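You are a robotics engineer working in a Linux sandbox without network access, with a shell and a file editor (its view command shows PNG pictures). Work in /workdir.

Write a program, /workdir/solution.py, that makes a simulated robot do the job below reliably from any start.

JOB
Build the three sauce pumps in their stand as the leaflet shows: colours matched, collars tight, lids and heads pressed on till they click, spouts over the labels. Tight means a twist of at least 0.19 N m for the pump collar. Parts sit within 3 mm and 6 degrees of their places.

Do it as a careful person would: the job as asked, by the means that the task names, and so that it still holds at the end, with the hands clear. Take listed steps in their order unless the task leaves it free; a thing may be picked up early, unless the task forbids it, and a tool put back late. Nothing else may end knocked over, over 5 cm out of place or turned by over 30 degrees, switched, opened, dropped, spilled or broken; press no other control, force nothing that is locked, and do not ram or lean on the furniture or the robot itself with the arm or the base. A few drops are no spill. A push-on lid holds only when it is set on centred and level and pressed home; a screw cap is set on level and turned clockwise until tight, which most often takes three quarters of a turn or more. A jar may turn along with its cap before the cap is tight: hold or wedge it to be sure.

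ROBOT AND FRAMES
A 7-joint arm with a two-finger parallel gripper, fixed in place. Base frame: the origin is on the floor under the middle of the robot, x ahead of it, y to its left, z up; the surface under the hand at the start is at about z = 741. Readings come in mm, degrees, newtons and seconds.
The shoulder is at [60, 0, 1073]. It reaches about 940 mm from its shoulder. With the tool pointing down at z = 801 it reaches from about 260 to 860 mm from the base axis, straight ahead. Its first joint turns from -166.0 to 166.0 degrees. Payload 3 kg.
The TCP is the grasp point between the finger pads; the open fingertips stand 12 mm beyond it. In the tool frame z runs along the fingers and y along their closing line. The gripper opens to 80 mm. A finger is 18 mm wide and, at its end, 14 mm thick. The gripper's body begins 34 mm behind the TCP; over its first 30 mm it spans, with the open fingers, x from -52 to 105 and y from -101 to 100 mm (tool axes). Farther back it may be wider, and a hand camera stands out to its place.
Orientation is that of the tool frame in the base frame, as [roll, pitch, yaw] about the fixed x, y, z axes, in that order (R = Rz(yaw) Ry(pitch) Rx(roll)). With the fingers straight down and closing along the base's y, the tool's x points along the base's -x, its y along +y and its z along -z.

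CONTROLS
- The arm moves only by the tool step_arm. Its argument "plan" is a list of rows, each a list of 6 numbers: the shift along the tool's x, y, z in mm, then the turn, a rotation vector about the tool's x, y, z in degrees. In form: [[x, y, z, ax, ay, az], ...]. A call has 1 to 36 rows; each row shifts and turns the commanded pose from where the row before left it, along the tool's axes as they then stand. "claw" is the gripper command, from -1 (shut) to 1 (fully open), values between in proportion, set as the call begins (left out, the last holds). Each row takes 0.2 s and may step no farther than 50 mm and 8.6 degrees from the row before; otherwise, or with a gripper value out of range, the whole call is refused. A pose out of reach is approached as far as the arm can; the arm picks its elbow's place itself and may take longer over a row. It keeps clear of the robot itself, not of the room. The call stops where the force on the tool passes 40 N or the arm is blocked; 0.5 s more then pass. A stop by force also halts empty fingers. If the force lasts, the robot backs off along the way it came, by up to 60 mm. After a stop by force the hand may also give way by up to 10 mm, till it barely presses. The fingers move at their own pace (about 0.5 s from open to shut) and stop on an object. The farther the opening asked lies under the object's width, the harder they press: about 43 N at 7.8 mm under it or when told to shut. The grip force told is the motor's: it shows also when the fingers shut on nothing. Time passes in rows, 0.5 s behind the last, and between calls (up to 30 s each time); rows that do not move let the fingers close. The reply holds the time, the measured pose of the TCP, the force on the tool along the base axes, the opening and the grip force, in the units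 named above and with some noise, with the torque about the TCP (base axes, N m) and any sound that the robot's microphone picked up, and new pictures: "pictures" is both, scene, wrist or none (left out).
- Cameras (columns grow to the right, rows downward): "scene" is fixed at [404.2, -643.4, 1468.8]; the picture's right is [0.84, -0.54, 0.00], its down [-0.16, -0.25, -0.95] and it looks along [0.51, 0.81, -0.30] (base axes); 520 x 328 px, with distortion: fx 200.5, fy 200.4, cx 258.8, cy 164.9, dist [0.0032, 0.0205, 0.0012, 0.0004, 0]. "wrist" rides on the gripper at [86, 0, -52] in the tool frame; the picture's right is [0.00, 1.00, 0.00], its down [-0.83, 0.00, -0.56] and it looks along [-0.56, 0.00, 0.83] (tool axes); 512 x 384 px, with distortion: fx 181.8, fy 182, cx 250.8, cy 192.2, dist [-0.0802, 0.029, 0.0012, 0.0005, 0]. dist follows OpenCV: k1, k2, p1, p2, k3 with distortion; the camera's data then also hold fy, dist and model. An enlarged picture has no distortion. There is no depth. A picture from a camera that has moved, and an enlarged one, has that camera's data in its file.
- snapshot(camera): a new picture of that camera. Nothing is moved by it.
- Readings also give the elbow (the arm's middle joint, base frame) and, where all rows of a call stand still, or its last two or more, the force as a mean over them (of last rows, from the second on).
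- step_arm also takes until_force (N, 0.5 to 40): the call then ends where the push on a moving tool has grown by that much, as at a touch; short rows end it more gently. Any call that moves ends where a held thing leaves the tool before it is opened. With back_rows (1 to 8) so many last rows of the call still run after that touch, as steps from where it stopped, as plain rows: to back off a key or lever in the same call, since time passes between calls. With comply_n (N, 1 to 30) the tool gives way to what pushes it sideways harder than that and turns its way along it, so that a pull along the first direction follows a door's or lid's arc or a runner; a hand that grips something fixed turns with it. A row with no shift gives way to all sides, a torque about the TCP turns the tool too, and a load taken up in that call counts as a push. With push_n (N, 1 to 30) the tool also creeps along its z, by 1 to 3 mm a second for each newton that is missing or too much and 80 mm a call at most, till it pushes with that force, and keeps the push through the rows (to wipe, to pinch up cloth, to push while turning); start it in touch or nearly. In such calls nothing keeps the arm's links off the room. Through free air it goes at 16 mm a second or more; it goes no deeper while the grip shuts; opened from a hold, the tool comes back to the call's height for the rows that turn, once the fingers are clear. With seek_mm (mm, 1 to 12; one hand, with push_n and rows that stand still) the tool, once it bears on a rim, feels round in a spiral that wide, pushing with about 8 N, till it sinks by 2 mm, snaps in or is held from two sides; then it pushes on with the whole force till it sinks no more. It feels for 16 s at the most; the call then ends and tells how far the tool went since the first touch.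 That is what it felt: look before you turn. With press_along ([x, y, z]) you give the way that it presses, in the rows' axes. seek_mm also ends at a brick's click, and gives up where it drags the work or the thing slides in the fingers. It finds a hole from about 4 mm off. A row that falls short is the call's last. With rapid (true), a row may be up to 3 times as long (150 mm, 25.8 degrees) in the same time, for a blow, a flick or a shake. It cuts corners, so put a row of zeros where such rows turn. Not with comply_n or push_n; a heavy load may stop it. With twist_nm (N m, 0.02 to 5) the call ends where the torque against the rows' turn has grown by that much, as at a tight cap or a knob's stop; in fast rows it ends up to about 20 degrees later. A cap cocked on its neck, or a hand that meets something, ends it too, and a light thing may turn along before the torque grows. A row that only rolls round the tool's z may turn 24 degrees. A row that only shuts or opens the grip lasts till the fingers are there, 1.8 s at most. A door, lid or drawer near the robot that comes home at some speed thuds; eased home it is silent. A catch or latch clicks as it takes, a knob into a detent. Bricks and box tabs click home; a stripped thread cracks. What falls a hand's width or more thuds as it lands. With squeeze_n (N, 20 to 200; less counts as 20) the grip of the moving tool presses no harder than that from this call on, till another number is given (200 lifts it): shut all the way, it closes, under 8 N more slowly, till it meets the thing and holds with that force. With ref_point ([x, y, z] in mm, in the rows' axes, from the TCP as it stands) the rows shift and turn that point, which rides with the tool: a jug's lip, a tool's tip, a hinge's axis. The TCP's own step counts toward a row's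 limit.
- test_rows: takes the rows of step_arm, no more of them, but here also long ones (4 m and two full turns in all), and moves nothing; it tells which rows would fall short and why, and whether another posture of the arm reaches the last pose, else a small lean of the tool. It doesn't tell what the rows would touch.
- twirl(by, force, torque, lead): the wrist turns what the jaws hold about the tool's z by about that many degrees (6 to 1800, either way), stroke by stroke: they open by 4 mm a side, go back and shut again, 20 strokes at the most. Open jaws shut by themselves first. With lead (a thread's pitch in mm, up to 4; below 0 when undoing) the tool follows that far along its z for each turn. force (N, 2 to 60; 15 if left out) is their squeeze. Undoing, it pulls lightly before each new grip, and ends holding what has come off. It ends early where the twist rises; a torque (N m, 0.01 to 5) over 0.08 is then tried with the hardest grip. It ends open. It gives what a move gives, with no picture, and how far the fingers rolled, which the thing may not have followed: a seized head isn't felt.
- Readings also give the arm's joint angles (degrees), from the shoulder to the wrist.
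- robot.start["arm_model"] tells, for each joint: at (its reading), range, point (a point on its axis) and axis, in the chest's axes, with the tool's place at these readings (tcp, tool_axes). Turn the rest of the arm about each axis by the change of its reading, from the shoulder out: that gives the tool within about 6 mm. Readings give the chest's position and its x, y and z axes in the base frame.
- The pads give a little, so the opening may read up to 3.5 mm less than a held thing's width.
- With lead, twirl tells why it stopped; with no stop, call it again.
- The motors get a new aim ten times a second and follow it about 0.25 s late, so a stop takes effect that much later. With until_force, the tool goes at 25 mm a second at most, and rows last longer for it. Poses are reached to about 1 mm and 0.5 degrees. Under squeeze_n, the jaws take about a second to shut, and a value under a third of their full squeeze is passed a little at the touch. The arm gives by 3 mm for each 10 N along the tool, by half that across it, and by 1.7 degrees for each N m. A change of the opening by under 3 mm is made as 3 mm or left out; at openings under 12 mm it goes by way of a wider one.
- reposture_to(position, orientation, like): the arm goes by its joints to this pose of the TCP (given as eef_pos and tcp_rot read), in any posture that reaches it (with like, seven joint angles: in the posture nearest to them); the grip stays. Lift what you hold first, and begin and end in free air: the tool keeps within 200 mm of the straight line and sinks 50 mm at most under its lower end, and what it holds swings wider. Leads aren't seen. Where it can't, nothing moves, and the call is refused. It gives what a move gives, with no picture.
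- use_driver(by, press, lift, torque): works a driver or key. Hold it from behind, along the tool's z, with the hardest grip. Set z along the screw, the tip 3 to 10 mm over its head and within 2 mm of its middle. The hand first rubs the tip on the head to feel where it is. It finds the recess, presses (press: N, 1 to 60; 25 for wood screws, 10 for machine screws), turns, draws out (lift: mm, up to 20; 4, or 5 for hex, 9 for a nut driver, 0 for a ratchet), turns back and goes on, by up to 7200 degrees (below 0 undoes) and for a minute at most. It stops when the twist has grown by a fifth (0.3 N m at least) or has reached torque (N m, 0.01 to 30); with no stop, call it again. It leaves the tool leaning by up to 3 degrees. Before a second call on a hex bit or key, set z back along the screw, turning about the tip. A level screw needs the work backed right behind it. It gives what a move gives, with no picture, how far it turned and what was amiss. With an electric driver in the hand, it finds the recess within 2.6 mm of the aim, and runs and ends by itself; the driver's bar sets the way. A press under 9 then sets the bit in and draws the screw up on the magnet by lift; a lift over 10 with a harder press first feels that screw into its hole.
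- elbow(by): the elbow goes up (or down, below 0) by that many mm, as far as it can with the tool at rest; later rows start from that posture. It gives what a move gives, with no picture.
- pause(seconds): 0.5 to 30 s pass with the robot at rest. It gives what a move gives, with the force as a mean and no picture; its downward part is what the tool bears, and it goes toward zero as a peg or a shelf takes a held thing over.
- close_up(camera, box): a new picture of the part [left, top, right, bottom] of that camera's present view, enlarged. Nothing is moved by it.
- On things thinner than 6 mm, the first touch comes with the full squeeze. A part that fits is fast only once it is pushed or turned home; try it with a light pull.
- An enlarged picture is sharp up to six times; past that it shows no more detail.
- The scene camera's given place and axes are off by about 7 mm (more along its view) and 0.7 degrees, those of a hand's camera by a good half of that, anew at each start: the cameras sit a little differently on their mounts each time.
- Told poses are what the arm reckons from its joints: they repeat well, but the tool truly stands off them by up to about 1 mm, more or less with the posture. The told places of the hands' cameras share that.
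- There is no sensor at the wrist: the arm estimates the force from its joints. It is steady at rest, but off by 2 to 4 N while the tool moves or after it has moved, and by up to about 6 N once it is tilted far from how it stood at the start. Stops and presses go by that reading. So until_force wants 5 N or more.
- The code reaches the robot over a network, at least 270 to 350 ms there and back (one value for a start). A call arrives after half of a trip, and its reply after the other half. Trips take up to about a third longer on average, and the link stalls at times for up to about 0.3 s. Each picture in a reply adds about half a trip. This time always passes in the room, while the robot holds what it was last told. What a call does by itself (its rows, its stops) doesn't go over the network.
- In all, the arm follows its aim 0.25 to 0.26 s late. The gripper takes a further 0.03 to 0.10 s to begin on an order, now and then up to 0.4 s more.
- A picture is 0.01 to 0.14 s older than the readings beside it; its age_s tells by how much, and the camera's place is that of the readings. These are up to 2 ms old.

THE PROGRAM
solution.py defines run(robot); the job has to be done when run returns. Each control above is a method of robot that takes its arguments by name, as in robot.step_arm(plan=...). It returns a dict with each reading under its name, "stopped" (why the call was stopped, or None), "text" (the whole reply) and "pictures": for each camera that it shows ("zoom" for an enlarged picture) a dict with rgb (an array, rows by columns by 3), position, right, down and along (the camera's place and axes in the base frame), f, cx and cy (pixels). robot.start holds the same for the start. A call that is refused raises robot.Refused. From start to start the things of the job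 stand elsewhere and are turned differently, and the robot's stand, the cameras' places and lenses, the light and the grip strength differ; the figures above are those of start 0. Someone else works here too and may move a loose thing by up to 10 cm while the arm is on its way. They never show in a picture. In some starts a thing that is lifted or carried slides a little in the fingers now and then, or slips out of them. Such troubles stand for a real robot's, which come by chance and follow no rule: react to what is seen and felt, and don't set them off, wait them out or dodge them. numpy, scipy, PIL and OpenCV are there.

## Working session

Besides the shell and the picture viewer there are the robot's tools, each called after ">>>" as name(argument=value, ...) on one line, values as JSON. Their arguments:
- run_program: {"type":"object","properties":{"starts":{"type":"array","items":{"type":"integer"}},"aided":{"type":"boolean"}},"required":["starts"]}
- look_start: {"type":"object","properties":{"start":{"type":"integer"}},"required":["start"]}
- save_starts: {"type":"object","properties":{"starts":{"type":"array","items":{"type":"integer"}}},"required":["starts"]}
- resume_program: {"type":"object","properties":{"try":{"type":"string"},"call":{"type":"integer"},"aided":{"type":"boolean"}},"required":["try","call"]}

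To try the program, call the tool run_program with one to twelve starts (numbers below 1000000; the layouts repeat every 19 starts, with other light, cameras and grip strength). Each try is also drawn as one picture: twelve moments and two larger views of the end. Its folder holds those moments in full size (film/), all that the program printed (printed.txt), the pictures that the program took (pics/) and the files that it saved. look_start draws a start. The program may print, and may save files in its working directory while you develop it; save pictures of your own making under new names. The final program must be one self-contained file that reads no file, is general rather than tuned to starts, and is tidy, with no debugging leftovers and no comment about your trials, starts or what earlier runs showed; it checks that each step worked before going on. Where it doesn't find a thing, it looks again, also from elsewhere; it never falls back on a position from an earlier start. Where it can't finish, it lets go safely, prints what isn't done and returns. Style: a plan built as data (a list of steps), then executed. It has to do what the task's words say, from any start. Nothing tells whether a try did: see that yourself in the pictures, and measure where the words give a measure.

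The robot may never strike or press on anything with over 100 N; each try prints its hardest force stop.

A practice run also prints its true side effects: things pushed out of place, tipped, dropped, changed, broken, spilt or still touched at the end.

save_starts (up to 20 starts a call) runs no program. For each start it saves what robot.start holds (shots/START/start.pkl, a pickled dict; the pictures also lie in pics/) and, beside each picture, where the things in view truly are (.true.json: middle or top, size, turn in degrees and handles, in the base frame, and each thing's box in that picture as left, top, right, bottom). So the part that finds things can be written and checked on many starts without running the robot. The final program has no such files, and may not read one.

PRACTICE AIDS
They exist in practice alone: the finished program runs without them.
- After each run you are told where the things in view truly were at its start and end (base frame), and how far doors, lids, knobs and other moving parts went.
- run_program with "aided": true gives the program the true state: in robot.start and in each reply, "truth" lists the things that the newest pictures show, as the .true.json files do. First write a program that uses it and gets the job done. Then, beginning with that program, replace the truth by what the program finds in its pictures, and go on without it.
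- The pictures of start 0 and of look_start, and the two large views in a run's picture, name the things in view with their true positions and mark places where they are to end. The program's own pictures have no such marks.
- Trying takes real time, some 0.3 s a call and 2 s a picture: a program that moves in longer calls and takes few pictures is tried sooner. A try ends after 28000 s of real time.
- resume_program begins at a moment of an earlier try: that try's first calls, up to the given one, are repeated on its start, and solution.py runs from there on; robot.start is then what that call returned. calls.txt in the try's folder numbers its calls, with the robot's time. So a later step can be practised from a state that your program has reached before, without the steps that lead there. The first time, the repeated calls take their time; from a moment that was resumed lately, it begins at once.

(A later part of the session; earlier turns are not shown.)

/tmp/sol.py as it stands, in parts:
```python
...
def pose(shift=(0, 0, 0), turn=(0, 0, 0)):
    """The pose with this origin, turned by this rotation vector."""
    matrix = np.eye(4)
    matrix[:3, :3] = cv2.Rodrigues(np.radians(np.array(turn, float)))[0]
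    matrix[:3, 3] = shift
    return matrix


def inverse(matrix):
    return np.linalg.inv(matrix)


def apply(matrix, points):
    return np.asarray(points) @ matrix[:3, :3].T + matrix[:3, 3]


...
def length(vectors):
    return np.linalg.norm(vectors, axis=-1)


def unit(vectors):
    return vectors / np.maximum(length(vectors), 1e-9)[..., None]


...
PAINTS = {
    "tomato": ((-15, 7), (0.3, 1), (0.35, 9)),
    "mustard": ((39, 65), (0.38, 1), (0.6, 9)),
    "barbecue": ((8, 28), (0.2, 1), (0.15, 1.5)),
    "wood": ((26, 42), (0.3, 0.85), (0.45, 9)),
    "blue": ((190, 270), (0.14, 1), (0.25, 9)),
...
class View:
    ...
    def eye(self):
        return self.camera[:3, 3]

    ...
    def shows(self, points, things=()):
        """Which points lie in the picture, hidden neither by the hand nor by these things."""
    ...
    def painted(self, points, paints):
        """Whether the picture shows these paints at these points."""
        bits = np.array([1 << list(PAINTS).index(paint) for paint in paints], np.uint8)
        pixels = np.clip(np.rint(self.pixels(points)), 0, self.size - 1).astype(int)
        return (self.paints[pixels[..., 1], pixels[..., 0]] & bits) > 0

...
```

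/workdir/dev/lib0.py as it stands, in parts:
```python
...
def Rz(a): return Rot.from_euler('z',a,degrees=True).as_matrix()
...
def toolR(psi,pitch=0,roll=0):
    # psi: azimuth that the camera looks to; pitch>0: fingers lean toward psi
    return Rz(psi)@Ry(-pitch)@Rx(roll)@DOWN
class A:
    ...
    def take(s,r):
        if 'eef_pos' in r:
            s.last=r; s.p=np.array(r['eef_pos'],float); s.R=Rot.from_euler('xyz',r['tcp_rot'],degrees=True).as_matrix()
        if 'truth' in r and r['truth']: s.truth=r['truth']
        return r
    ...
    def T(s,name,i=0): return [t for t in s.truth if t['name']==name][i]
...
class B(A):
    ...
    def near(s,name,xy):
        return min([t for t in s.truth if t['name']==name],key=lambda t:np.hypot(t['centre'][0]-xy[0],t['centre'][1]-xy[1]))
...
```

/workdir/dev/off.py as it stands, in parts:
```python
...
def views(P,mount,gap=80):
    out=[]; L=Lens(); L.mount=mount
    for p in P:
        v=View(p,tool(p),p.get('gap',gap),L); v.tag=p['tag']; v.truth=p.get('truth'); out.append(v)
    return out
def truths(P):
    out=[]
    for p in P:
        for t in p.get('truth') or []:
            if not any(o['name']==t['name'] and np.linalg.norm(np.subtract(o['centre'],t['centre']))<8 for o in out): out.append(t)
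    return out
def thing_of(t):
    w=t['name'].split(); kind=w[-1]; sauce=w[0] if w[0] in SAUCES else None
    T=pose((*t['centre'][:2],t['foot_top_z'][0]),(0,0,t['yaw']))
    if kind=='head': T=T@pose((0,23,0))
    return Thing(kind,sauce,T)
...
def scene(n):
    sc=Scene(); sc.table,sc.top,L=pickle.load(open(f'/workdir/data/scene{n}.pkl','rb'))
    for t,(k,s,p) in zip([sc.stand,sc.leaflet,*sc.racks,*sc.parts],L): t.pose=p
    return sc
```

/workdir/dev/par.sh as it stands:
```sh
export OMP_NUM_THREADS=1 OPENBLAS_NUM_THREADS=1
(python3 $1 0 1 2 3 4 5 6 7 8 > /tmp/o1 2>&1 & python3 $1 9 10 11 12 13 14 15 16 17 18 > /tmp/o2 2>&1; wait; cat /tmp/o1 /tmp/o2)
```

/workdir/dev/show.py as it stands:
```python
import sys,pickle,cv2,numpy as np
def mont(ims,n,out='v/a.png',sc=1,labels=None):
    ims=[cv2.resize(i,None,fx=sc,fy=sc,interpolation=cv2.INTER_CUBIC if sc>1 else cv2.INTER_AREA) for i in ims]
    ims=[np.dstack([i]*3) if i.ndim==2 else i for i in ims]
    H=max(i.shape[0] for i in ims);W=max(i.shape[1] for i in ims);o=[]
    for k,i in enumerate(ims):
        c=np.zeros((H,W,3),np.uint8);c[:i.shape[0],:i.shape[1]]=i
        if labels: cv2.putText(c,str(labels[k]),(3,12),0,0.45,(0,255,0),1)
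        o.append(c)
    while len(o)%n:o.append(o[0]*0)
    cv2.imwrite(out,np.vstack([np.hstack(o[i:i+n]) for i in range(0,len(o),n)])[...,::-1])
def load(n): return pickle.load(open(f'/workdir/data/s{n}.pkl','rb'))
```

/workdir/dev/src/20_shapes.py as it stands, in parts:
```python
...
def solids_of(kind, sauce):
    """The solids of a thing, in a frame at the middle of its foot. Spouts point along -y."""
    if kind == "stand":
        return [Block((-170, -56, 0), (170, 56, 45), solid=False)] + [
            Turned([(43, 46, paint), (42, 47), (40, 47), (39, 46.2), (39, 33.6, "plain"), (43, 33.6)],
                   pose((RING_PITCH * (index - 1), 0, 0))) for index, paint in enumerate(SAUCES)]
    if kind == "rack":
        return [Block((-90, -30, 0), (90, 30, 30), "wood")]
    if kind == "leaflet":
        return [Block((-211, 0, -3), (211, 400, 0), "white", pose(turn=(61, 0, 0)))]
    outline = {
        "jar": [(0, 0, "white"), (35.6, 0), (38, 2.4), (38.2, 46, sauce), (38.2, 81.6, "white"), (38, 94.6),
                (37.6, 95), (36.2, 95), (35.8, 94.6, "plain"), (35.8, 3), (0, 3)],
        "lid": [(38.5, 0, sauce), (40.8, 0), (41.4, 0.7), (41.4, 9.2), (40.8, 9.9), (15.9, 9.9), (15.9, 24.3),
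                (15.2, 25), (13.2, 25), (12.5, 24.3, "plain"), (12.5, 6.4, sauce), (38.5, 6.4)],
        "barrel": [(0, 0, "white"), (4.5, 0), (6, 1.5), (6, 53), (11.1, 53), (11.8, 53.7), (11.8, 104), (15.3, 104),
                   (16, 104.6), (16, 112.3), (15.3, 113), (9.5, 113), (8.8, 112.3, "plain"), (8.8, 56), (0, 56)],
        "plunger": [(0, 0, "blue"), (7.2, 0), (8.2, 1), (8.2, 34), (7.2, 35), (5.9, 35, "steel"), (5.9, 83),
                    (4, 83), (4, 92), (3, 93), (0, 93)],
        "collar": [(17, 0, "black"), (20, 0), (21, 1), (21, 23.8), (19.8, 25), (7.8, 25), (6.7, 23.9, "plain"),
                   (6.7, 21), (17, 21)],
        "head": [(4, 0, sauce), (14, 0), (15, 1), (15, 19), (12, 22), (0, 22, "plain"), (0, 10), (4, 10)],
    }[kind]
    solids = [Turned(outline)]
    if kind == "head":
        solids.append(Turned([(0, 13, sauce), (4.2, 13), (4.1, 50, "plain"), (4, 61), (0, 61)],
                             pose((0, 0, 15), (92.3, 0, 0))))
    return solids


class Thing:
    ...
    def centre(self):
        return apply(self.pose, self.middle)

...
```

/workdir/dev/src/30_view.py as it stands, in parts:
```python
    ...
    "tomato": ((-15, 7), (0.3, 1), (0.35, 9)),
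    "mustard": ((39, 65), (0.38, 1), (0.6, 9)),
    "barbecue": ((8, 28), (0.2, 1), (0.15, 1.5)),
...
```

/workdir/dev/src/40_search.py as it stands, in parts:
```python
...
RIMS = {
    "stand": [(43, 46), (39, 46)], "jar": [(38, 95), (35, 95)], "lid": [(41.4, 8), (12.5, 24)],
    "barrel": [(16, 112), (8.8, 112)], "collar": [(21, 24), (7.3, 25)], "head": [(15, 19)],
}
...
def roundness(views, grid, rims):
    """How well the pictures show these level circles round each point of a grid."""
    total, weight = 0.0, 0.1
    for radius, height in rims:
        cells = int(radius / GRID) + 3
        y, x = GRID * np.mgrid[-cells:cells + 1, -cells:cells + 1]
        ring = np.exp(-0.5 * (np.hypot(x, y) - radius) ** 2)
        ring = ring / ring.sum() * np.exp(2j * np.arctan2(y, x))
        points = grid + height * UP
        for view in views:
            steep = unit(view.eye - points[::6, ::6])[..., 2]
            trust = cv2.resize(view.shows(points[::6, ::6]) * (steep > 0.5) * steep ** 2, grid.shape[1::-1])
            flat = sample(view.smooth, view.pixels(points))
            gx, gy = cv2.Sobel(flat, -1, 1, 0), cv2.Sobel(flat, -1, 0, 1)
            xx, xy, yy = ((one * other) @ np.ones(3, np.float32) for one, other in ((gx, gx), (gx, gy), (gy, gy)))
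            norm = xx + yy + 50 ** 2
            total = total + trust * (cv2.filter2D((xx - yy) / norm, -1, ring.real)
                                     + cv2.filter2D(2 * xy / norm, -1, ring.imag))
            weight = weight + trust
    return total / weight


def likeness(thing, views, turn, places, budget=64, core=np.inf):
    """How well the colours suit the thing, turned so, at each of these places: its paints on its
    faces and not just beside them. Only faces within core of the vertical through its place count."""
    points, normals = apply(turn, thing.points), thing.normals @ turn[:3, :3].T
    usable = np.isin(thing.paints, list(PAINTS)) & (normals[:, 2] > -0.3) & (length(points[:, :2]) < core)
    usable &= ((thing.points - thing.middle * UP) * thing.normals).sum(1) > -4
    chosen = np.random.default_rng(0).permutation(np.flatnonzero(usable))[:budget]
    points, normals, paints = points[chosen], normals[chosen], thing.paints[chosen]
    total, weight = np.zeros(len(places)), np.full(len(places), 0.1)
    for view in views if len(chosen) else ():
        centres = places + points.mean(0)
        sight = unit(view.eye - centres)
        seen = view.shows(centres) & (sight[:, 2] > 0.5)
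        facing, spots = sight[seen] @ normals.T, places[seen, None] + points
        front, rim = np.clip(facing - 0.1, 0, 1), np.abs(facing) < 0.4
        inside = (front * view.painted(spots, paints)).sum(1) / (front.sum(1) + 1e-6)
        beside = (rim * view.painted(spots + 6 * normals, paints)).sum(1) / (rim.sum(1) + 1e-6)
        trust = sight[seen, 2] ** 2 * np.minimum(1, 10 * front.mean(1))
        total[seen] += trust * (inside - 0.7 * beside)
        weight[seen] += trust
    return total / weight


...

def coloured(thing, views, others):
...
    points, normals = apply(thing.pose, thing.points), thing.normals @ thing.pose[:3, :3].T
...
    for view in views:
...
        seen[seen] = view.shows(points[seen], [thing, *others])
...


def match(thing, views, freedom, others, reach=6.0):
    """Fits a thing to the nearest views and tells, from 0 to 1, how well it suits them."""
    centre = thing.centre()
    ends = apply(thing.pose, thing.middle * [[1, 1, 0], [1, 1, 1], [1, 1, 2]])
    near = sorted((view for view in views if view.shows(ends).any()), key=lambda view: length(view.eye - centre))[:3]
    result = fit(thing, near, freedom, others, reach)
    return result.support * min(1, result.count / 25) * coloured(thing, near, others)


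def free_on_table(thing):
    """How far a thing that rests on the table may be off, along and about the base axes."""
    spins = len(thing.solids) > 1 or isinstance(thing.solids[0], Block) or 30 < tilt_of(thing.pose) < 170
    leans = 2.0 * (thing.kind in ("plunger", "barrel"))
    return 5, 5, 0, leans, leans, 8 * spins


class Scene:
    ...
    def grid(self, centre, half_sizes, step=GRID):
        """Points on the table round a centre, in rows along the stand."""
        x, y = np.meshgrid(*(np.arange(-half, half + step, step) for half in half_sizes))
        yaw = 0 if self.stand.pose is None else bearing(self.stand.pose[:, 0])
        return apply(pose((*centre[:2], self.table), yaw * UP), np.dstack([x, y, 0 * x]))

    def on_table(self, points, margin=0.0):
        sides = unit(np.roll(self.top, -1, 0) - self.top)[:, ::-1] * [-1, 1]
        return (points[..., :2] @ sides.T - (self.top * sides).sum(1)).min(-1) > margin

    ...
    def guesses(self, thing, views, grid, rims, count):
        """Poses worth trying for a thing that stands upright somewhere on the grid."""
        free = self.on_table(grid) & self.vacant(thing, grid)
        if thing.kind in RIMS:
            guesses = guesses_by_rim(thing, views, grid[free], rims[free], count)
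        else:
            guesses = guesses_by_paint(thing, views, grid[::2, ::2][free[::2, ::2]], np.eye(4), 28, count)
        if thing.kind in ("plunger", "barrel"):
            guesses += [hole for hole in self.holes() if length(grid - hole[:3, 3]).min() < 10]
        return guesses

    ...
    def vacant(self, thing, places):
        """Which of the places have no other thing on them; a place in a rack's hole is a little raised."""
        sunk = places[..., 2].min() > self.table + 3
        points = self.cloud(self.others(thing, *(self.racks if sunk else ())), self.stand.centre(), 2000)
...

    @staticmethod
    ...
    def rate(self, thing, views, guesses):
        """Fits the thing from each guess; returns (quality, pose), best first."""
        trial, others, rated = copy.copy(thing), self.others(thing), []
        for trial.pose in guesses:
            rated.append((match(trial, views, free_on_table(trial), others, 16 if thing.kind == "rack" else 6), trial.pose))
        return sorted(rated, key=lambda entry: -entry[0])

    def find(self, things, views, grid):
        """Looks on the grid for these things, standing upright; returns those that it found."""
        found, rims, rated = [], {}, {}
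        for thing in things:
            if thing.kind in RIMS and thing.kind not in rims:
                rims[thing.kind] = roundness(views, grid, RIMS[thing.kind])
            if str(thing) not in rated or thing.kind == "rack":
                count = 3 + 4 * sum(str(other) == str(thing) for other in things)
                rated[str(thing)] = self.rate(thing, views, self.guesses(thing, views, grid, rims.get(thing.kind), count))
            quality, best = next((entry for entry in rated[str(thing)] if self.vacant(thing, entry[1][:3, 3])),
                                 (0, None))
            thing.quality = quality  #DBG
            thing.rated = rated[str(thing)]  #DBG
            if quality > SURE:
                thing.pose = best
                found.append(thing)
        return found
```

View /workdir/v/a.png

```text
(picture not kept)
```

```bash
cd /workdir && python3 - <<'E'
p='dev/src/40_search.py'; s=open(p).read()
s=s.replace('''        tree = cKDTree(points[points[:, 2] < self.table + 60, :2])
        return tree.query(places[..., :2], distance_upper_bound=15)[0] > 15
''','''        tree = cKDTree(points[:, :2])
        room = 5 if thing.kind in ("barrel", "plunger") else 14
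        return tree.query(places[..., :2], distance_upper_bound=room)[0] > room
''')
a=s.index('def coloured('); b=s.index('def match(')
s=s[:a]+'''def coloured(thing, views, others):
    """How fully, from 0 to 1, a thing's visible faces show each of its paints."""
    points, normals = apply(thing.pose, thing.points), thing.normals @ thing.pose[:3, :3].T
    paints = [paint for paint in PAINTS if paint in thing.paints]
    hits, looks = np.zeros(len(points)), np.zeros(len(points))
    for view in views:
        seen = np.isin(thing.paints, paints) & ((unit(view.eye - points) * normals).sum(1) > 0.2)
        seen[seen] = view.shows(points[seen], [thing, *others])
        hits[seen] += view.painted(points[seen], thing.paints[seen])
        looks += seen
    shares = [(hits[thing.paints == paint].sum() + 0.5) / (looks[thing.paints == paint].sum() + 1) for paint in paints]
    return min(1.0, min(shares) / {"jar": 0.5, "plunger": 0.35}.get(thing.kind, 0.85))


'''+s[b:]
s=s.replace('''(37.6, 95), (36.2, 95), (35.8, 94.6), (35.8, 3, "plain"), (0, 3)]''','XX')
s=s.replace("rated.append((match(trial, views, free_on_table(trial), others), trial.pose))","rated.append((match(trial, views, free_on_table(trial), others, 16 if thing.kind == \"rack\" else 6), trial.pose))")
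s=s.replace("count = 4 + 2 * sum(","count = 3 + 4 * sum(")
open(p,'w').write(s)
p='dev/src/20_shapes.py'; s=open(p).read()
s=s.replace('''(35.8, 94.6), (35.8, 3, "plain"), (0, 3)]''','''(35.8, 94.6, "plain"), (35.8, 3), (0, 3)]''')
open(p,'w').write(s)
E
sh dev/par.sh dev/t7.py
cat > dev/t11.py <<'E'
from off import *
cal=pickle.load(open('data/cal.pkl','rb'))
for n in (3,8):
    P=load(n); T=truths(P); P=[p for p in P if p['tag'] in('start','wide','calwide')]; V=views(P,cal[n][0]); TH=[thing_of(t) for t in T]; sc=scene(n)
    for t in TH:
        if t.kind=='barrel':
            g=sc.grid(t.centre(),(40,40)); r=roundness(V,g,RIMS['barrel']); print(n,t.centre(),r[18:23,18:23].max(),likeness(t,V,np.eye(4),t.pose[None,:3,3]),sc.on_table(t.centre()))
E
python3 dev/t11.py
```

```text
0 r 100 98 j 82 85 84 l 76 69 84 b 93 87 84 p 92 89 85 c 98 96 88 h 76 82 85 25s
1 r 97 98 j 84 85 80 l 70 69 87 b 92 90 84 p 83 57 54 c 99 96 95 h 85 83 80 26s
2 r 98 94 j 81 91 91 l 83 80 85 b 94 91 13MISS p 90 89 85 c 97 96 92 h 83 85 83 !barrel:94 24s
3 r 98 88 j 78 62 55 l 79 71 84 b 79 77 71 p 90 89 87 c 97 96 94 h 82 83 79 25s
4 r 98 83 j 86 71 85 l 76 77 85 b 85 81 78 p 84 78 77 c 96 96 92 h 80 76 89 24s
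5 r 97 97 j 75 84 94 l 83 76 89 b 97 97 88 p 92 87 84 c 97 96 96 h 67 85 85(0.44) 25s
6 r 98 95 j 84 90 93 l 76 71 93 b 97 95 89(0.38) p 87 85 85 c 96 96 93 h 77 85 76 26s
7 r 97 96 j 75 84 81 l 78 62 76 b 91 85 84 p 84 76 70 c 99 86 84 h 65 73 74(0.36) 24s
8 r 100 96 j 79 50 53 l 79 66 80 b 88 87 30MISS p 82 82 49 c 97 96 89 h 77 79 82 !barrel:146 24s
9 r 98 94 j 93 65 67 l 82 73 88 b 95 87 85 p 97 89 82 c 100 95 94 h 84 90 79 26s
10 r 97 96 j 88 81 91 l 79 72 86 b 93 91 90 p 91 83 81 c 99 94 94 h 83 90 86 26s
11 r 100 98 j 78 86 85 l 83 66 82 b 95 89 77(0.36) p 91 89 77 c 98 94 87 h 81 82 83 26s
12 r 100 97 j 88 91 93 l 77 63 87 b 96 88 87(0.42) p 84 75 73 c 96 94 89 h 77 88 75(0.45) 27s
13 r 98 87 j 87 81 76 l 74 71 84 b 92 91 75 p 90 89 86 c 100 94 88 h 84 85 82 24s
14 r 98 93 j 84 84 86 l 76 74 87 b 96 91 89 p 88 83 76 c 95 93 75 h 66 85 86 24s
15 r 100 96 j 87 55 56 l 79 74 84 b 91 89 80(0.43) p 93 92 79 c 95 94 90 h 86 81 87 26s
16 r 100 97 j 80 92 92 l 83 73 82 b 98 97 94(0.40) p 89 88 86 c 96 95 88 h 92 78 77 26s
17 r 100 94 j 73 78 56 l 76 69 76 b 92 91 71 p 82 80 78 c 96 91 78 h 75 86 77(0.35) 25s
18 r 100 98 j 71 61 85 l 70 60 76 b 95 88 87 p 82 64 53 c 99 98 88 h 83 77 62 25s
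3 [439.  462.  807.5] 0.7856568786964527 [0.49] True
3 [423.  545.  801.5] 0.8881820830774312 [0.64] True
3 [492.  538.  801.5] 0.8928142268174961 [0.61] True
8 [278.  406.  805.5] 0.9424939955634227 [0.69] True
8 [378.  705.  805.5] 0.824032488454298 [0.61] True
8 [267.  800.  805.5] 0.019894692958154134 [0.71] True
```

```bash
cd /workdir && python3 - <<'E'
p='dev/src/40_search.py'; s=open(p).read()
s=s.replace("(steep > 0.5) * steep ** 2","(steep > 0.35) * steep ** 2").replace("total, weight = 0.0, 0.1","total, weight = 0.0, 0.05")
s=s.replace("(sight[:, 2] > 0.5)","(sight[:, 2] > 0.4)")
s=s.replace("free = self.on_table(grid) &","free = self.on_table(grid, -15) &")
s=s.replace('''key=lambda view: length(view.eye - centre))[:3]
    result = fit(thing, near, freedom, others, reach)
    return result.support * min(1, result.count / 25) * coloured(thing, near, others)''','''key=lambda view: length(view.eye - centre))
    result = fit(thing, near[:3], freedom, others, reach)
    return result.support * min(1, result.count / 25) * coloured(thing, near[:5], others)''')
open(p,'w').write(s)
E
sh dev/par.sh dev/t7.py; python3 -c "
import pickle
s=pickle.load(open('shots/0/start.pkl','rb')); print(s.keys()); print(s['arm_model']); print(s['text'][:900])"
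```

```text
0 r 100 98 j 84 85 84 l 76 69 84 b 93 88 84 p 92 79 66 c 98 96 88 h 76 82 85 26s
1 r 97 98 j 84 85 80 l 70 69 87 b 92 90 84 p 58 47 26MISS c 99 96 95 h 85 83 80 !plunger:60 27s
2 r 95 92 j 81 91 91 l 83 80 85 b 94 91 17MISS p 89 69 57 c 97 96 92 h 83 85 85 !barrel:94 25s
3 r 97 77 j 73 67 65 l 79 71 84 b 75 71 63 p 90 89 87 c 97 96 94 h 82 83 79(0.42) 26s
4 r 94 85 j 85 66 85 l 76 77 85 b 82 81 78 p 84 78 75 c 96 96 92 h 80 76 89 25s
5 r 95 93 j 84 77 94 l 83 76 89 b 97 89 84 p 93 73 70 c 97 96 96 h 67 85 85(0.38) 26s
6 r 97 96 j 84 90 93 l 76 71 93 b 97 89 81 p 87 85 85 c 96 96 93 h 77 85 76 27s
7 r 93 91 j 69 84 81 l 78 62 76 b 91 78 77 p 64 57 51 c 99 91 84 h 65 73 74(0.50) 25s
8 r 100 96 j 79 43MISS 65 l 79 66 80 b 95 88 81 p 68 66 41MISS c 97 96 89 h 77 79 81 !mustard jar:999 !plunger:60 25s
9 r 97 93 j 93 66 68 l 82 73 88 b 95 88 78 p 97 87 85 c 100 95 94 h 84 90 79 27s
10 r 96 84 j 89 75 91 l 79 72 86 b 93 91 86 p 90 83 81 c 99 94 94 h 83 90 86 26s
11 r 100 98 j 78 84 85 l 83 66 82 b 95 89 83 p 91 89 77 c 98 94 87 h 81 82 83 28s
12 r 100 97 j 88 91 93 l 77 63 87 b 96 87 84 p 84 73 57 c 96 90 89 h 77 88 75(0.45) 28s
13 r 96 83 j 87 81 85 l 74 71 84 b 93 92 75 p 90 87 86 c 100 97 91 h 84 87 82 25s
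14 r 98 93 j 84 84 86 l 78 74 87 b 96 91 89(0.41) p 88 82 77 c 95 93 63 h 66 85 86 27s
15 r 100 96 j 87 59 59 l 79 74 84 b 91 83 77 p 93 92 79 c 95 94 90 h 86 81 87 26s
16 r 100 97 j 80 92 93 l 83 73 82 b 98 97 94(0.36) p 88 86 58 c 96 95 88 h 92 78 77 26s
17 r 100 94 j 73 71 60 l 76 69 76 b 92 87 73 p 82 78 52 c 96 91 78 h 75 86 77(0.48) 26s
18 r 100 98 j 68 58 80 l 71 60 76 b 95 82 77 p 82 55 47 c 99 98 88 h 83 77 62 25s
dict_keys(['stopped', 'text', 'clock', 'eef_pos', 'tcp_rot', 'ft_force', 'ft_torque', 'finger_gap', 'gripper_force', 'joint angles', 'elbow', 'chest position', 'chest axes', 'pictures', 'arm_model'])
{'at': [50.54, -1.6, 0.45, 127.82, 0.01, 53.79, 50.95], 'range': [[-164.0, 164.0], [-99.0, 99.0], [-164.0, 164.0], [6.0, 174.0], [-164.0, 164.0], [-33.0, 179.0], [-209.0, 119.0]], 'point': [[60.0, 0.0, 0.0], [60.0, 0.0, 0.0], [54.4, -6.8, 315.9], [106.3, 57.2, 318.2], [332.0, 335.8, 157.9], [332.0, 335.8, 157.9], [387.4, 404.2, 50.8]], 'axis': [[0.0, 0.0, 1.0], [-0.772, 0.6356, 0.0], [-0.0178, -0.0216, 0.9996], [-0.777, 0.6295, -0.0002], [0.508, 0.6268, -0.5909], [-0.7769, 0.6296, 0.0], [-0.0001, -0.0002, -1.0]], 'slides': [False, False, False, False, False, False, False], 'tcp': [387.4, 404.1, -49.2], 'tool_axes': [[-1.0, -0.0004, 0.0001], [-0.0004, 1.0, -0.0002], [-0.0001, -0.0002, -1.0]]}
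clock: 0.0
eef_pos: [387.2, 404.1, 1023.9]
tcp_rot: [180.0, 0.0, 180.0]
ft_force: [0.0, 0.0, 0.0]
ft_torque: [0.0, 0.0, 0.0]
finger_gap: 80.0
gripper_force: 0.1
joint angles: [50.5, -1.6, 0.4, 127.8, 0.0, 53.8, 51.0]
elbow: [105.8, 57.2, 1391.0]
chest position: [-0.2, -0.0, 1072.9]
chest axes: [[1.0, -0.0001, 0.0], [0.0001, 1.0, 0.0], [0.0, 0.0, 1.0]]
```

```bash
cd /workdir && python3 - <<'E'
p='dev/src/40_search.py'; s=open(p).read()
a=s.index('def coloured('); b=s.index('def match(')
s=s[:a]+'''def coloured(thing, views, others):
    """How fully, from 0 to 1, a thing shows each of its paints in the view that shows that paint best."""
    points, normals = apply(thing.pose, thing.points), thing.normals @ thing.pose[:3, :3].T
    shares = {paint: 0.0 for paint in PAINTS if paint in thing.paints}
    for view in views:
        seen = np.isin(thing.paints, list(shares)) & ((unit(view.eye - points) * normals).sum(1) > 0.2)
        seen[seen] = view.shows(points[seen], [thing, *others])
        hits = view.painted(points[seen], thing.paints[seen])
        for paint in shares:
            own = hits[thing.paints[seen] == paint]
            shares[paint] = max(shares[paint], (own.sum() + 0.4) / (len(own) + 2))
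    return min(1.0, min(shares.values()) / {"jar": 0.55, "plunger": 0.5}.get(thing.kind, 0.9))


'''+s[b:]
open(p,'w').write(s)
E
sed -i 's/"mustard": ((39, 65)/"mustard": ((37, 65)/' dev/src/30_view.py
sed -i 's/for n in (3,8)/for n in (2,)/; s/sc.on_table(t.centre()))/sc.on_table(t.centre()),sc.vacant(t,t.pose[:3,3]),apply(inverse(sc.racks[0].pose),t.centre()),apply(inverse(sc.racks[1].pose),t.centre()))/' dev/t11.py; python3 dev/t11.py; sh dev/par.sh dev/t7.py
```

```text
2 [ 96.  421.  794.5] 0.9534309766187807 [0.67] True True [-53.19  71.49  56.96] [-456.22 -116.16   56.96]
2 [181.  381.  794.5] 0.9524941480047807 [0.7] True False [-142.89   43.59   56.96] [-370.75  -77.17   56.96]
2 [102.  663.  794.5] 0.9321773991911978 [0.81] True False [ 105.82 -111.04   56.96] [-636.96   44.88   56.96]
0 r 100 98 j 84 85 84 l 76 69 84 b 93 88 84 p 92 78 67 c 98 96 88 h 76 82 85 24s
1 r 98 98 j 84 85 80 l 70 69 87 b 92 92 90 p 83 59 45 c 99 96 95 h 85 83 80 27s
2 r 98 95 j 81 91 91 l 83 80 85 b 94 91 24MISS p 79 78 77 c 97 96 92 h 83 85 85 !barrel:94 25s
3 r 97 90 j 80 82 83 l 79 71 84 b 83 80 71 p 90 89 87 c 97 96 94 h 82 83 79(0.42) 28s
4 r 96 94 j 85 69 85 l 76 77 85 b 91 90 77 p 84 78 52 c 96 96 92 h 80 76 89 27s
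5 r 97 97 j 84 93 94 l 83 76 89 b 97 97 92 p 92 87 84 c 97 96 96 h 67 85 85(0.39) 27s
6 r 98 97 j 84 90 93 l 76 71 93 b 97 95 90 p 87 85 80 c 96 96 93 h 77 85 76 28s
7 r 97 96 j 77 84 81 l 78 62 76 b 91 85 84 p 78 76 61 c 99 91 84 h 65 73 74(0.50) 26s
8 r 100 95 j 79 65 78 l 79 66 80 b 95 88 88(0.39) p 82 66 53 c 97 96 89 h 77 79 82 28s
9 r 98 97 j 93 81 69 l 82 73 88 b 95 91 88 p 97 87 85 c 100 95 94 h 84 90 79 25s
10 r 97 93 j 89 87 91 l 79 72 86 b 93 91 91 p 91 81 81 c 99 94 94 h 83 90 86 27s
11 r 100 98 j 78 85 85 l 83 66 82 b 95 89 83 p 91 89 77 c 98 94 87 h 81 82 83 28s
12 r 100 97 j 88 91 93 l 77 63 87 b 96 88 87 p 84 65 46 c 96 95 89 h 77 88 75(0.42) 29s
13 r 100 86 j 87 81 91 l 74 71 84 b 93 92 75 p 90 89 86 c 100 97 91 h 84 87 82 28s
14 r 98 96 j 84 84 86 l 78 74 87 b 96 91 89(0.41) p 88 86 77 c 95 93 88 h 66 85 86 27s
15 r 100 96 j 87 77 61 l 79 74 84 b 91 84 81(0.37) p 93 92 79 c 95 94 90 h 86 81 87 27s
16 r 100 97 j 80 92 93 l 83 73 82 b 98 97 94(0.38) p 89 86 75 c 96 95 88 h 92 78 77 28s
17 r 100 94 j 73 78 77 l 76 69 76 b 92 92 83 p 78 72 60 c 96 91 78 h 75 86 77(0.44) 29s
18 r 100 98 j 75 83 85 l 71 60 76 b 95 88 85 p 82 78 50 c 99 98 88 h 83 77 62 31s
```

```bash
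cd /workdir && sed -i 's/"plunger": 0.5}/"plunger": 0.3}/' dev/src/40_search.py && cat > dev/t11.py <<'E'
from off import *
cal=pickle.load(open('data/cal.pkl','rb'))
n=2
P=load(n); T=truths(P); P=[p for p in P if p['tag'] in('start','wide','calwide')]; V=views(P,cal[n][0]); TH=[thing_of(t) for t in T]; sc=scene(n)
t=[t for t in TH if t.kind=='barrel'][0]; print(apply(inverse(sc.stand.pose),t.centre()), sc.rate(t,V,[t.pose])[0][0])
for n in range(19):
    sc=scene(n); S=sc.stand.pose
    if S[:3,1]@S[:3,3]<0: S=S@pose(turn=(0,0,180))
    L=apply(inverse(S),[p.centre() for p in sc.parts if p.pose is not None]); r=lambda p:length(p.pose[:2,3]-[60,0])
    print(n,L.min(0)[:2].round(),L.max(0)[:2].round(),[round(length(apply(S,[x,0,0])[:2]-[60,0])) for x in(-110,0,110)],[(p.kind,round(r(p))) for p in sc.parts if p.pose is not None and not 300<r(p)<785])
E
python3 dev/t11.py
```

```text
[-159.8  -389.3    56.96] 0.91974145
0 [-458. -317.] [475.  40.] [707, 681, 673] [('jar', 846)]
1 [-397. -355.] [499.  73.] [743, 699, 671] [('jar', 872), ('head', 823)]
2 [-438. -345.] [347.  44.] [720, 687, 671] [('jar', 793), ('jar', 794)]
3 [-463. -305.] [392. 100.] [667, 616, 581] [('jar', 822), ('head', 283)]
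4 [-380. -263.] [406. 143.] [594, 558, 543] [('jar', 847)]
5 [-422. -268.] [433. 134.] [677, 654, 649] [('jar', 852), ('collar', 823)]
6 [-408. -257.] [440. 168.] [640, 602, 584] [('jar', 803), ('jar', 818), ('lid', 788), ('barrel', 826)]
7 [-466. -272.] [340. 181.] [584, 583, 603] [('lid', 819)]
8 [-443. -245.] [406. 155.] [618, 598, 599] [('barrel', 826)]
9 [-423. -262.] [436. 154.] [672, 657, 659] [('jar', 813), ('lid', 813), ('collar', 859)]
10 [-483. -287.] [417. 129.] [653, 596, 555] [('jar', 912), ('jar', 836), ('plunger', 289), ('plunger', 289)]
11 [-464. -236.] [456. 106.] [664, 654, 661] [('jar', 847)]
12 [-430. -268.] [453. 142.] [644, 651, 676] [('jar', 788), ('lid', 827), ('barrel', 807)]
13 [-375. -377.] [470.  30.] [762, 724, 702] [('jar', 818)]
14 [-482. -258.] [454. 163.] [623, 618, 633] [('barrel', 808)]
15 [-447. -251.] [385. 138.] [694, 678, 679] [('jar', 908), ('jar', 808), ('lid', 794), ('head', 860)]
16 [-459. -246.] [456. 138.] [680, 653, 644] [('jar', 870), ('barrel', 804), ('collar', 798)]
17 [-387. -281.] [442. 188.] [667, 610, 570] [('jar', 813), ('jar', 859)]
18 [-448. -235.] [398. 145.] [630, 621, 632] [('jar', 853), ('jar', 791), ('lid', 789), ('lid', 793)]
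```

```bash
cd /workdir && cat > dev/e8.py <<'E'
def run(robot):
    import io,contextlib
    a=B(robot)
    def go(*x,**k):
        with contextlib.redirect_stdout(io.StringIO()): return a.go(*x,**k)
    def pol(r,t,z): return np.array([60+r*np.cos(np.radians(t)),r*np.sin(np.radians(t)),z])
    M=Rz(50).T; out=open('o.txt','w')
    def P(*x): print(*x,file=out)
    for r,psi in ((600,50),(700,235)):
        p=pol(r,50,930); go(p+[0,0,30],toolR(50+(psi-50)/2)); go(p+[0,0,30],toolR(psi))
        for name,off in (('up',[0,0,20]),('tan+',[0,4,15]),('tan-',[0,-4,15])):
            es=[]; c=np.zeros(3)
            for i in range(4):
                go(p+c+M.T@off); go(p+c); e=a.p-p; es.append((M@e).round(1).tolist())
                if i>=1: c-=e
            go(p+c-[0,0,10],until_force=8); es.append((M@(a.p-p)).round(1).tolist())
            P(r,name,es,np.round(Rot.from_matrix(a.cR.T@a.R).as_rotvec(degrees=True),1))
        es=[];c=np.zeros(3); go(p+M.T@[0,4,30])
        for i in range(6):
            q=p+[0,0,20-4*i]; go(q+c); e=a.p-q; es.append((M@e).round(1).tolist()); c[:2]-=e[:2]
        P(r,'stairs',es)
        P(a.last['joint angles']); rr=a.take(robot.elbow(by=100)); P('elbow',rr['joint angles'],(a.p-a.cp).round(1),rr['text'].split('\n')[-1]); go(p); P((a.p-p).round(1))
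    go(pol(600,30,950),toolR(130))
    for r,z,psi in ((400,950,10),(289,950,10),(289,890,10),(270,890,100),(270,950,100),(650,950,10)):
        rr=go(pol(r,10,z),toolR(psi)); P(r,z,(a.p-a.cp).round(1),rr['joint angles'],rr['stopped'],rr['clock'])
    rr=a.take(robot.elbow(by=200)); P('elbow',rr['joint angles'],(a.p-a.cp).round(1),rr['clock']); out.close()
E
cat dev/lib0.py dev/e8.py > solution.py
```

```text
(no output)
```

>>> run_program(starts=[15], aided=true)

```text
start 15: the program ran to its end; ended at 112 s after 84 calls; force stops 0; side effects: none; picture: runs/018_start15/film.png
truly, at the start (base frame, mm): sauce stand middle [532.0, 488.0, 764.0], turned -48.0 degrees; tomato jar middle [396.0, 844.0, 788.0], turned 63.0 degrees; pump barrel middle [309.0, 549.0, 797.0], turned 46.0 degrees; pump plunger middle [465.0, 196.0, 793.0], turned -35.0 degrees; mustard jar middle [270.0, 699.0, 788.0], turned -76.0 degrees; pump barrel middle [126.0, 723.0, 797.0], turned 115.0 degrees; pump plunger middle [515.0, 161.0, 793.0], turned -35.0 degrees; barbecue jar middle [569.0, 628.0, 788.0], turned 145.0 degrees; pump barrel middle [298.0, 611.0, 797.0], turned 132.0 degrees; pump plunger middle [564.0, 127.0, 793.0], turned -35.0 degrees; tomato jar lid middle [665.0, 173.0, 753.0], turned -37.0 degrees; pump collar middle [406.0, 464.0, 753.0], turned -71.0 degrees; tomato pump head middle [317.0, 352.0, 752.0], turned -140.0 degrees; mustard jar lid middle [692.0, 318.0, 753.0], turned 129.0 degrees; pump collar middle [470.0, 326.0, 753.0], turned -87.0 degrees; mustard pump head middle [589.0, 259.0, 752.0], turned -129.0 degrees
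truly, at the end (base frame, mm): sauce stand middle [532.0, 488.0, 764.0], turned -48.0 degrees; tomato jar middle [396.0, 844.0, 788.0], turned 63.0 degrees; pump barrel middle [309.0, 549.0, 797.0], turned 46.0 degrees; pump plunger middle [465.0, 196.0, 793.0], turned -35.0 degrees; mustard jar middle [270.0, 699.0, 788.0], turned -76.0 degrees; pump barrel middle [126.0, 723.0, 797.0], turned 115.0 degrees; pump plunger middle [515.0, 161.0, 793.0], turned -35.0 degrees; barbecue jar middle [569.0, 628.0, 788.0], turned 145.0 degrees; pump barrel middle [298.0, 611.0, 797.0], turned 132.0 degrees; pump plunger middle [564.0, 127.0, 793.0], turned -35.0 degrees; tomato jar lid middle [665.0, 173.0, 753.0], turned -37.0 degrees; pump collar middle [406.0, 464.0, 753.0], turned -71.0 degrees; tomato pump head middle [317.0, 352.0, 752.0], turned -140.0 degrees; mustard jar lid middle [692.0, 318.0, 753.0], turned 129.0 degrees; pump collar middle [470.0, 326.0, 753.0], turned -87.0 degrees; mustard pump head middle [589.0, 259.0, 752.0], turned -129.0 degrees
```

```bash
cd /workdir && cat runs/018_start15/o.txt
```

```text
600 up [[0.1, 0.7, 0.1], [0.3, 0.4, 0.0], [-0.3, 0.2, -0.3], [0.8, -0.1, 0.1], [-0.2, -0.2, -9.6]] [-0.1  0.  -0.2]
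600 tan+ [[-0.1, 0.5, 0.5], [0.4, 0.2, -0.1], [-0.6, 0.1, -0.2], [0.4, 0.0, 0.9], [0.1, -0.2, -10.4]] [-0.1  0.  -0.2]
600 tan- [[0.2, 0.1, -0.1], [-0.1, 0.7, 0.3], [0.6, -0.6, -0.2], [-0.6, 0.2, 0.0], [0.0, 0.1, -9.9]] [-0.1  0.  -0.2]
600 stairs [[0.0, 0.5, -0.1], [0.4, 0.1, -0.1], [-0.2, -0.2, 0.1], [-0.1, 0.0, -0.3], [0.5, -0.0, -0.4], [-0.9, -0.1, -0.1]]
[30.7, 19.7, 20.1, 115.6, -9.1, 46.2, 5.9]
elbow [30.7, 19.8, 20.1, 115.5, -9.1, 46.2, 5.9] [-0.4  0.3 -0.3] chest axes: [[1.0, 0.0, 0.0], [0.0, 1.0, 0.0], [0.0, 0.0, 1.0]]
[-0.6  0.6 -0.1]
700 up [[0.7, 0.8, 0.5], [0.1, 0.9, 0.2], [-0.1, -0.1, -0.9], [-0.1, 0.0, 0.7], [0.2, 0.2, -9.9]] [ 0.1  0.1 -0.1]
700 tan+ [[0.2, 1.0, -0.3], [0.3, 0.1, -0.2], [0.5, 0.6, 0.3], [-0.6, 0.7, 0.2], [0.3, -0.2, -9.7]] [ 0.1  0.1 -0.1]
700 tan- [[0.4, 1.0, 0.1], [-0.2, 0.4, -0.8], [0.4, 0.5, 1.0], [-0.4, -0.2, 0.0], [0.2, 0.2, -10.4]] [ 0.1  0.1 -0.1]
700 stairs [[0.7, 1.1, 0.2], [-0.2, -0.3, 0.0], [-0.1, -0.2, -0.2], [0.1, -0.1, -0.6], [0.1, -0.1, -0.3], [-0.6, 0.2, 0.4]]
[14.9, 44.7, 45.5, 88.1, -34.6, 62.0, -166.3]
elbow [36.0, 36.1, 17.2, 89.2, -11.9, 56.6, -178.5] [0.2 0.5 0.2] chest axes: [[1.0, 0.0002, -0.0001], [-0.0002, 1.0, 0.0001], [0.0001, -0.0001, 1.0]]
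[-0.3  0.9  0.4]
400 950 [ 0.1  0.6 -0.1] [23.3, -14.5, -13.8, 154.4, -5.4, 39.7, 4.2] None 99.9
289 950 [-0.2  0.4 -0.5] [18.6, -37.9, -10.9, 173.2, -9.9, 44.4, 7.0] None 101.5
289 890 [-0.3  0.2 -0.2] [43.3, -30.0, -45.1, 173.7, -38.5, 34.9, 25.4] None 102.8
270 890 [ 5.2  0.9 -0.9] [55.7, -43.9, -63.5, 173.7, -58.0, 47.2, -26.4] None 105.5
270 950 [ 5.2  0.9 -0.5] [52.1, -56.8, -52.2, 171.8, -48.5, 62.2, -29.3] None 106.8
650 950 [  -2.5 -167.7   -0.3] [129.9, -34.9, -127.8, 103.6, -32.5, 58.0, 31.0] None 110.1
elbow [160.4, -24.0, -163.9, 105.2, -8.3, 52.0, 15.8] [  -3.  -167.7    0. ] 112.0
```

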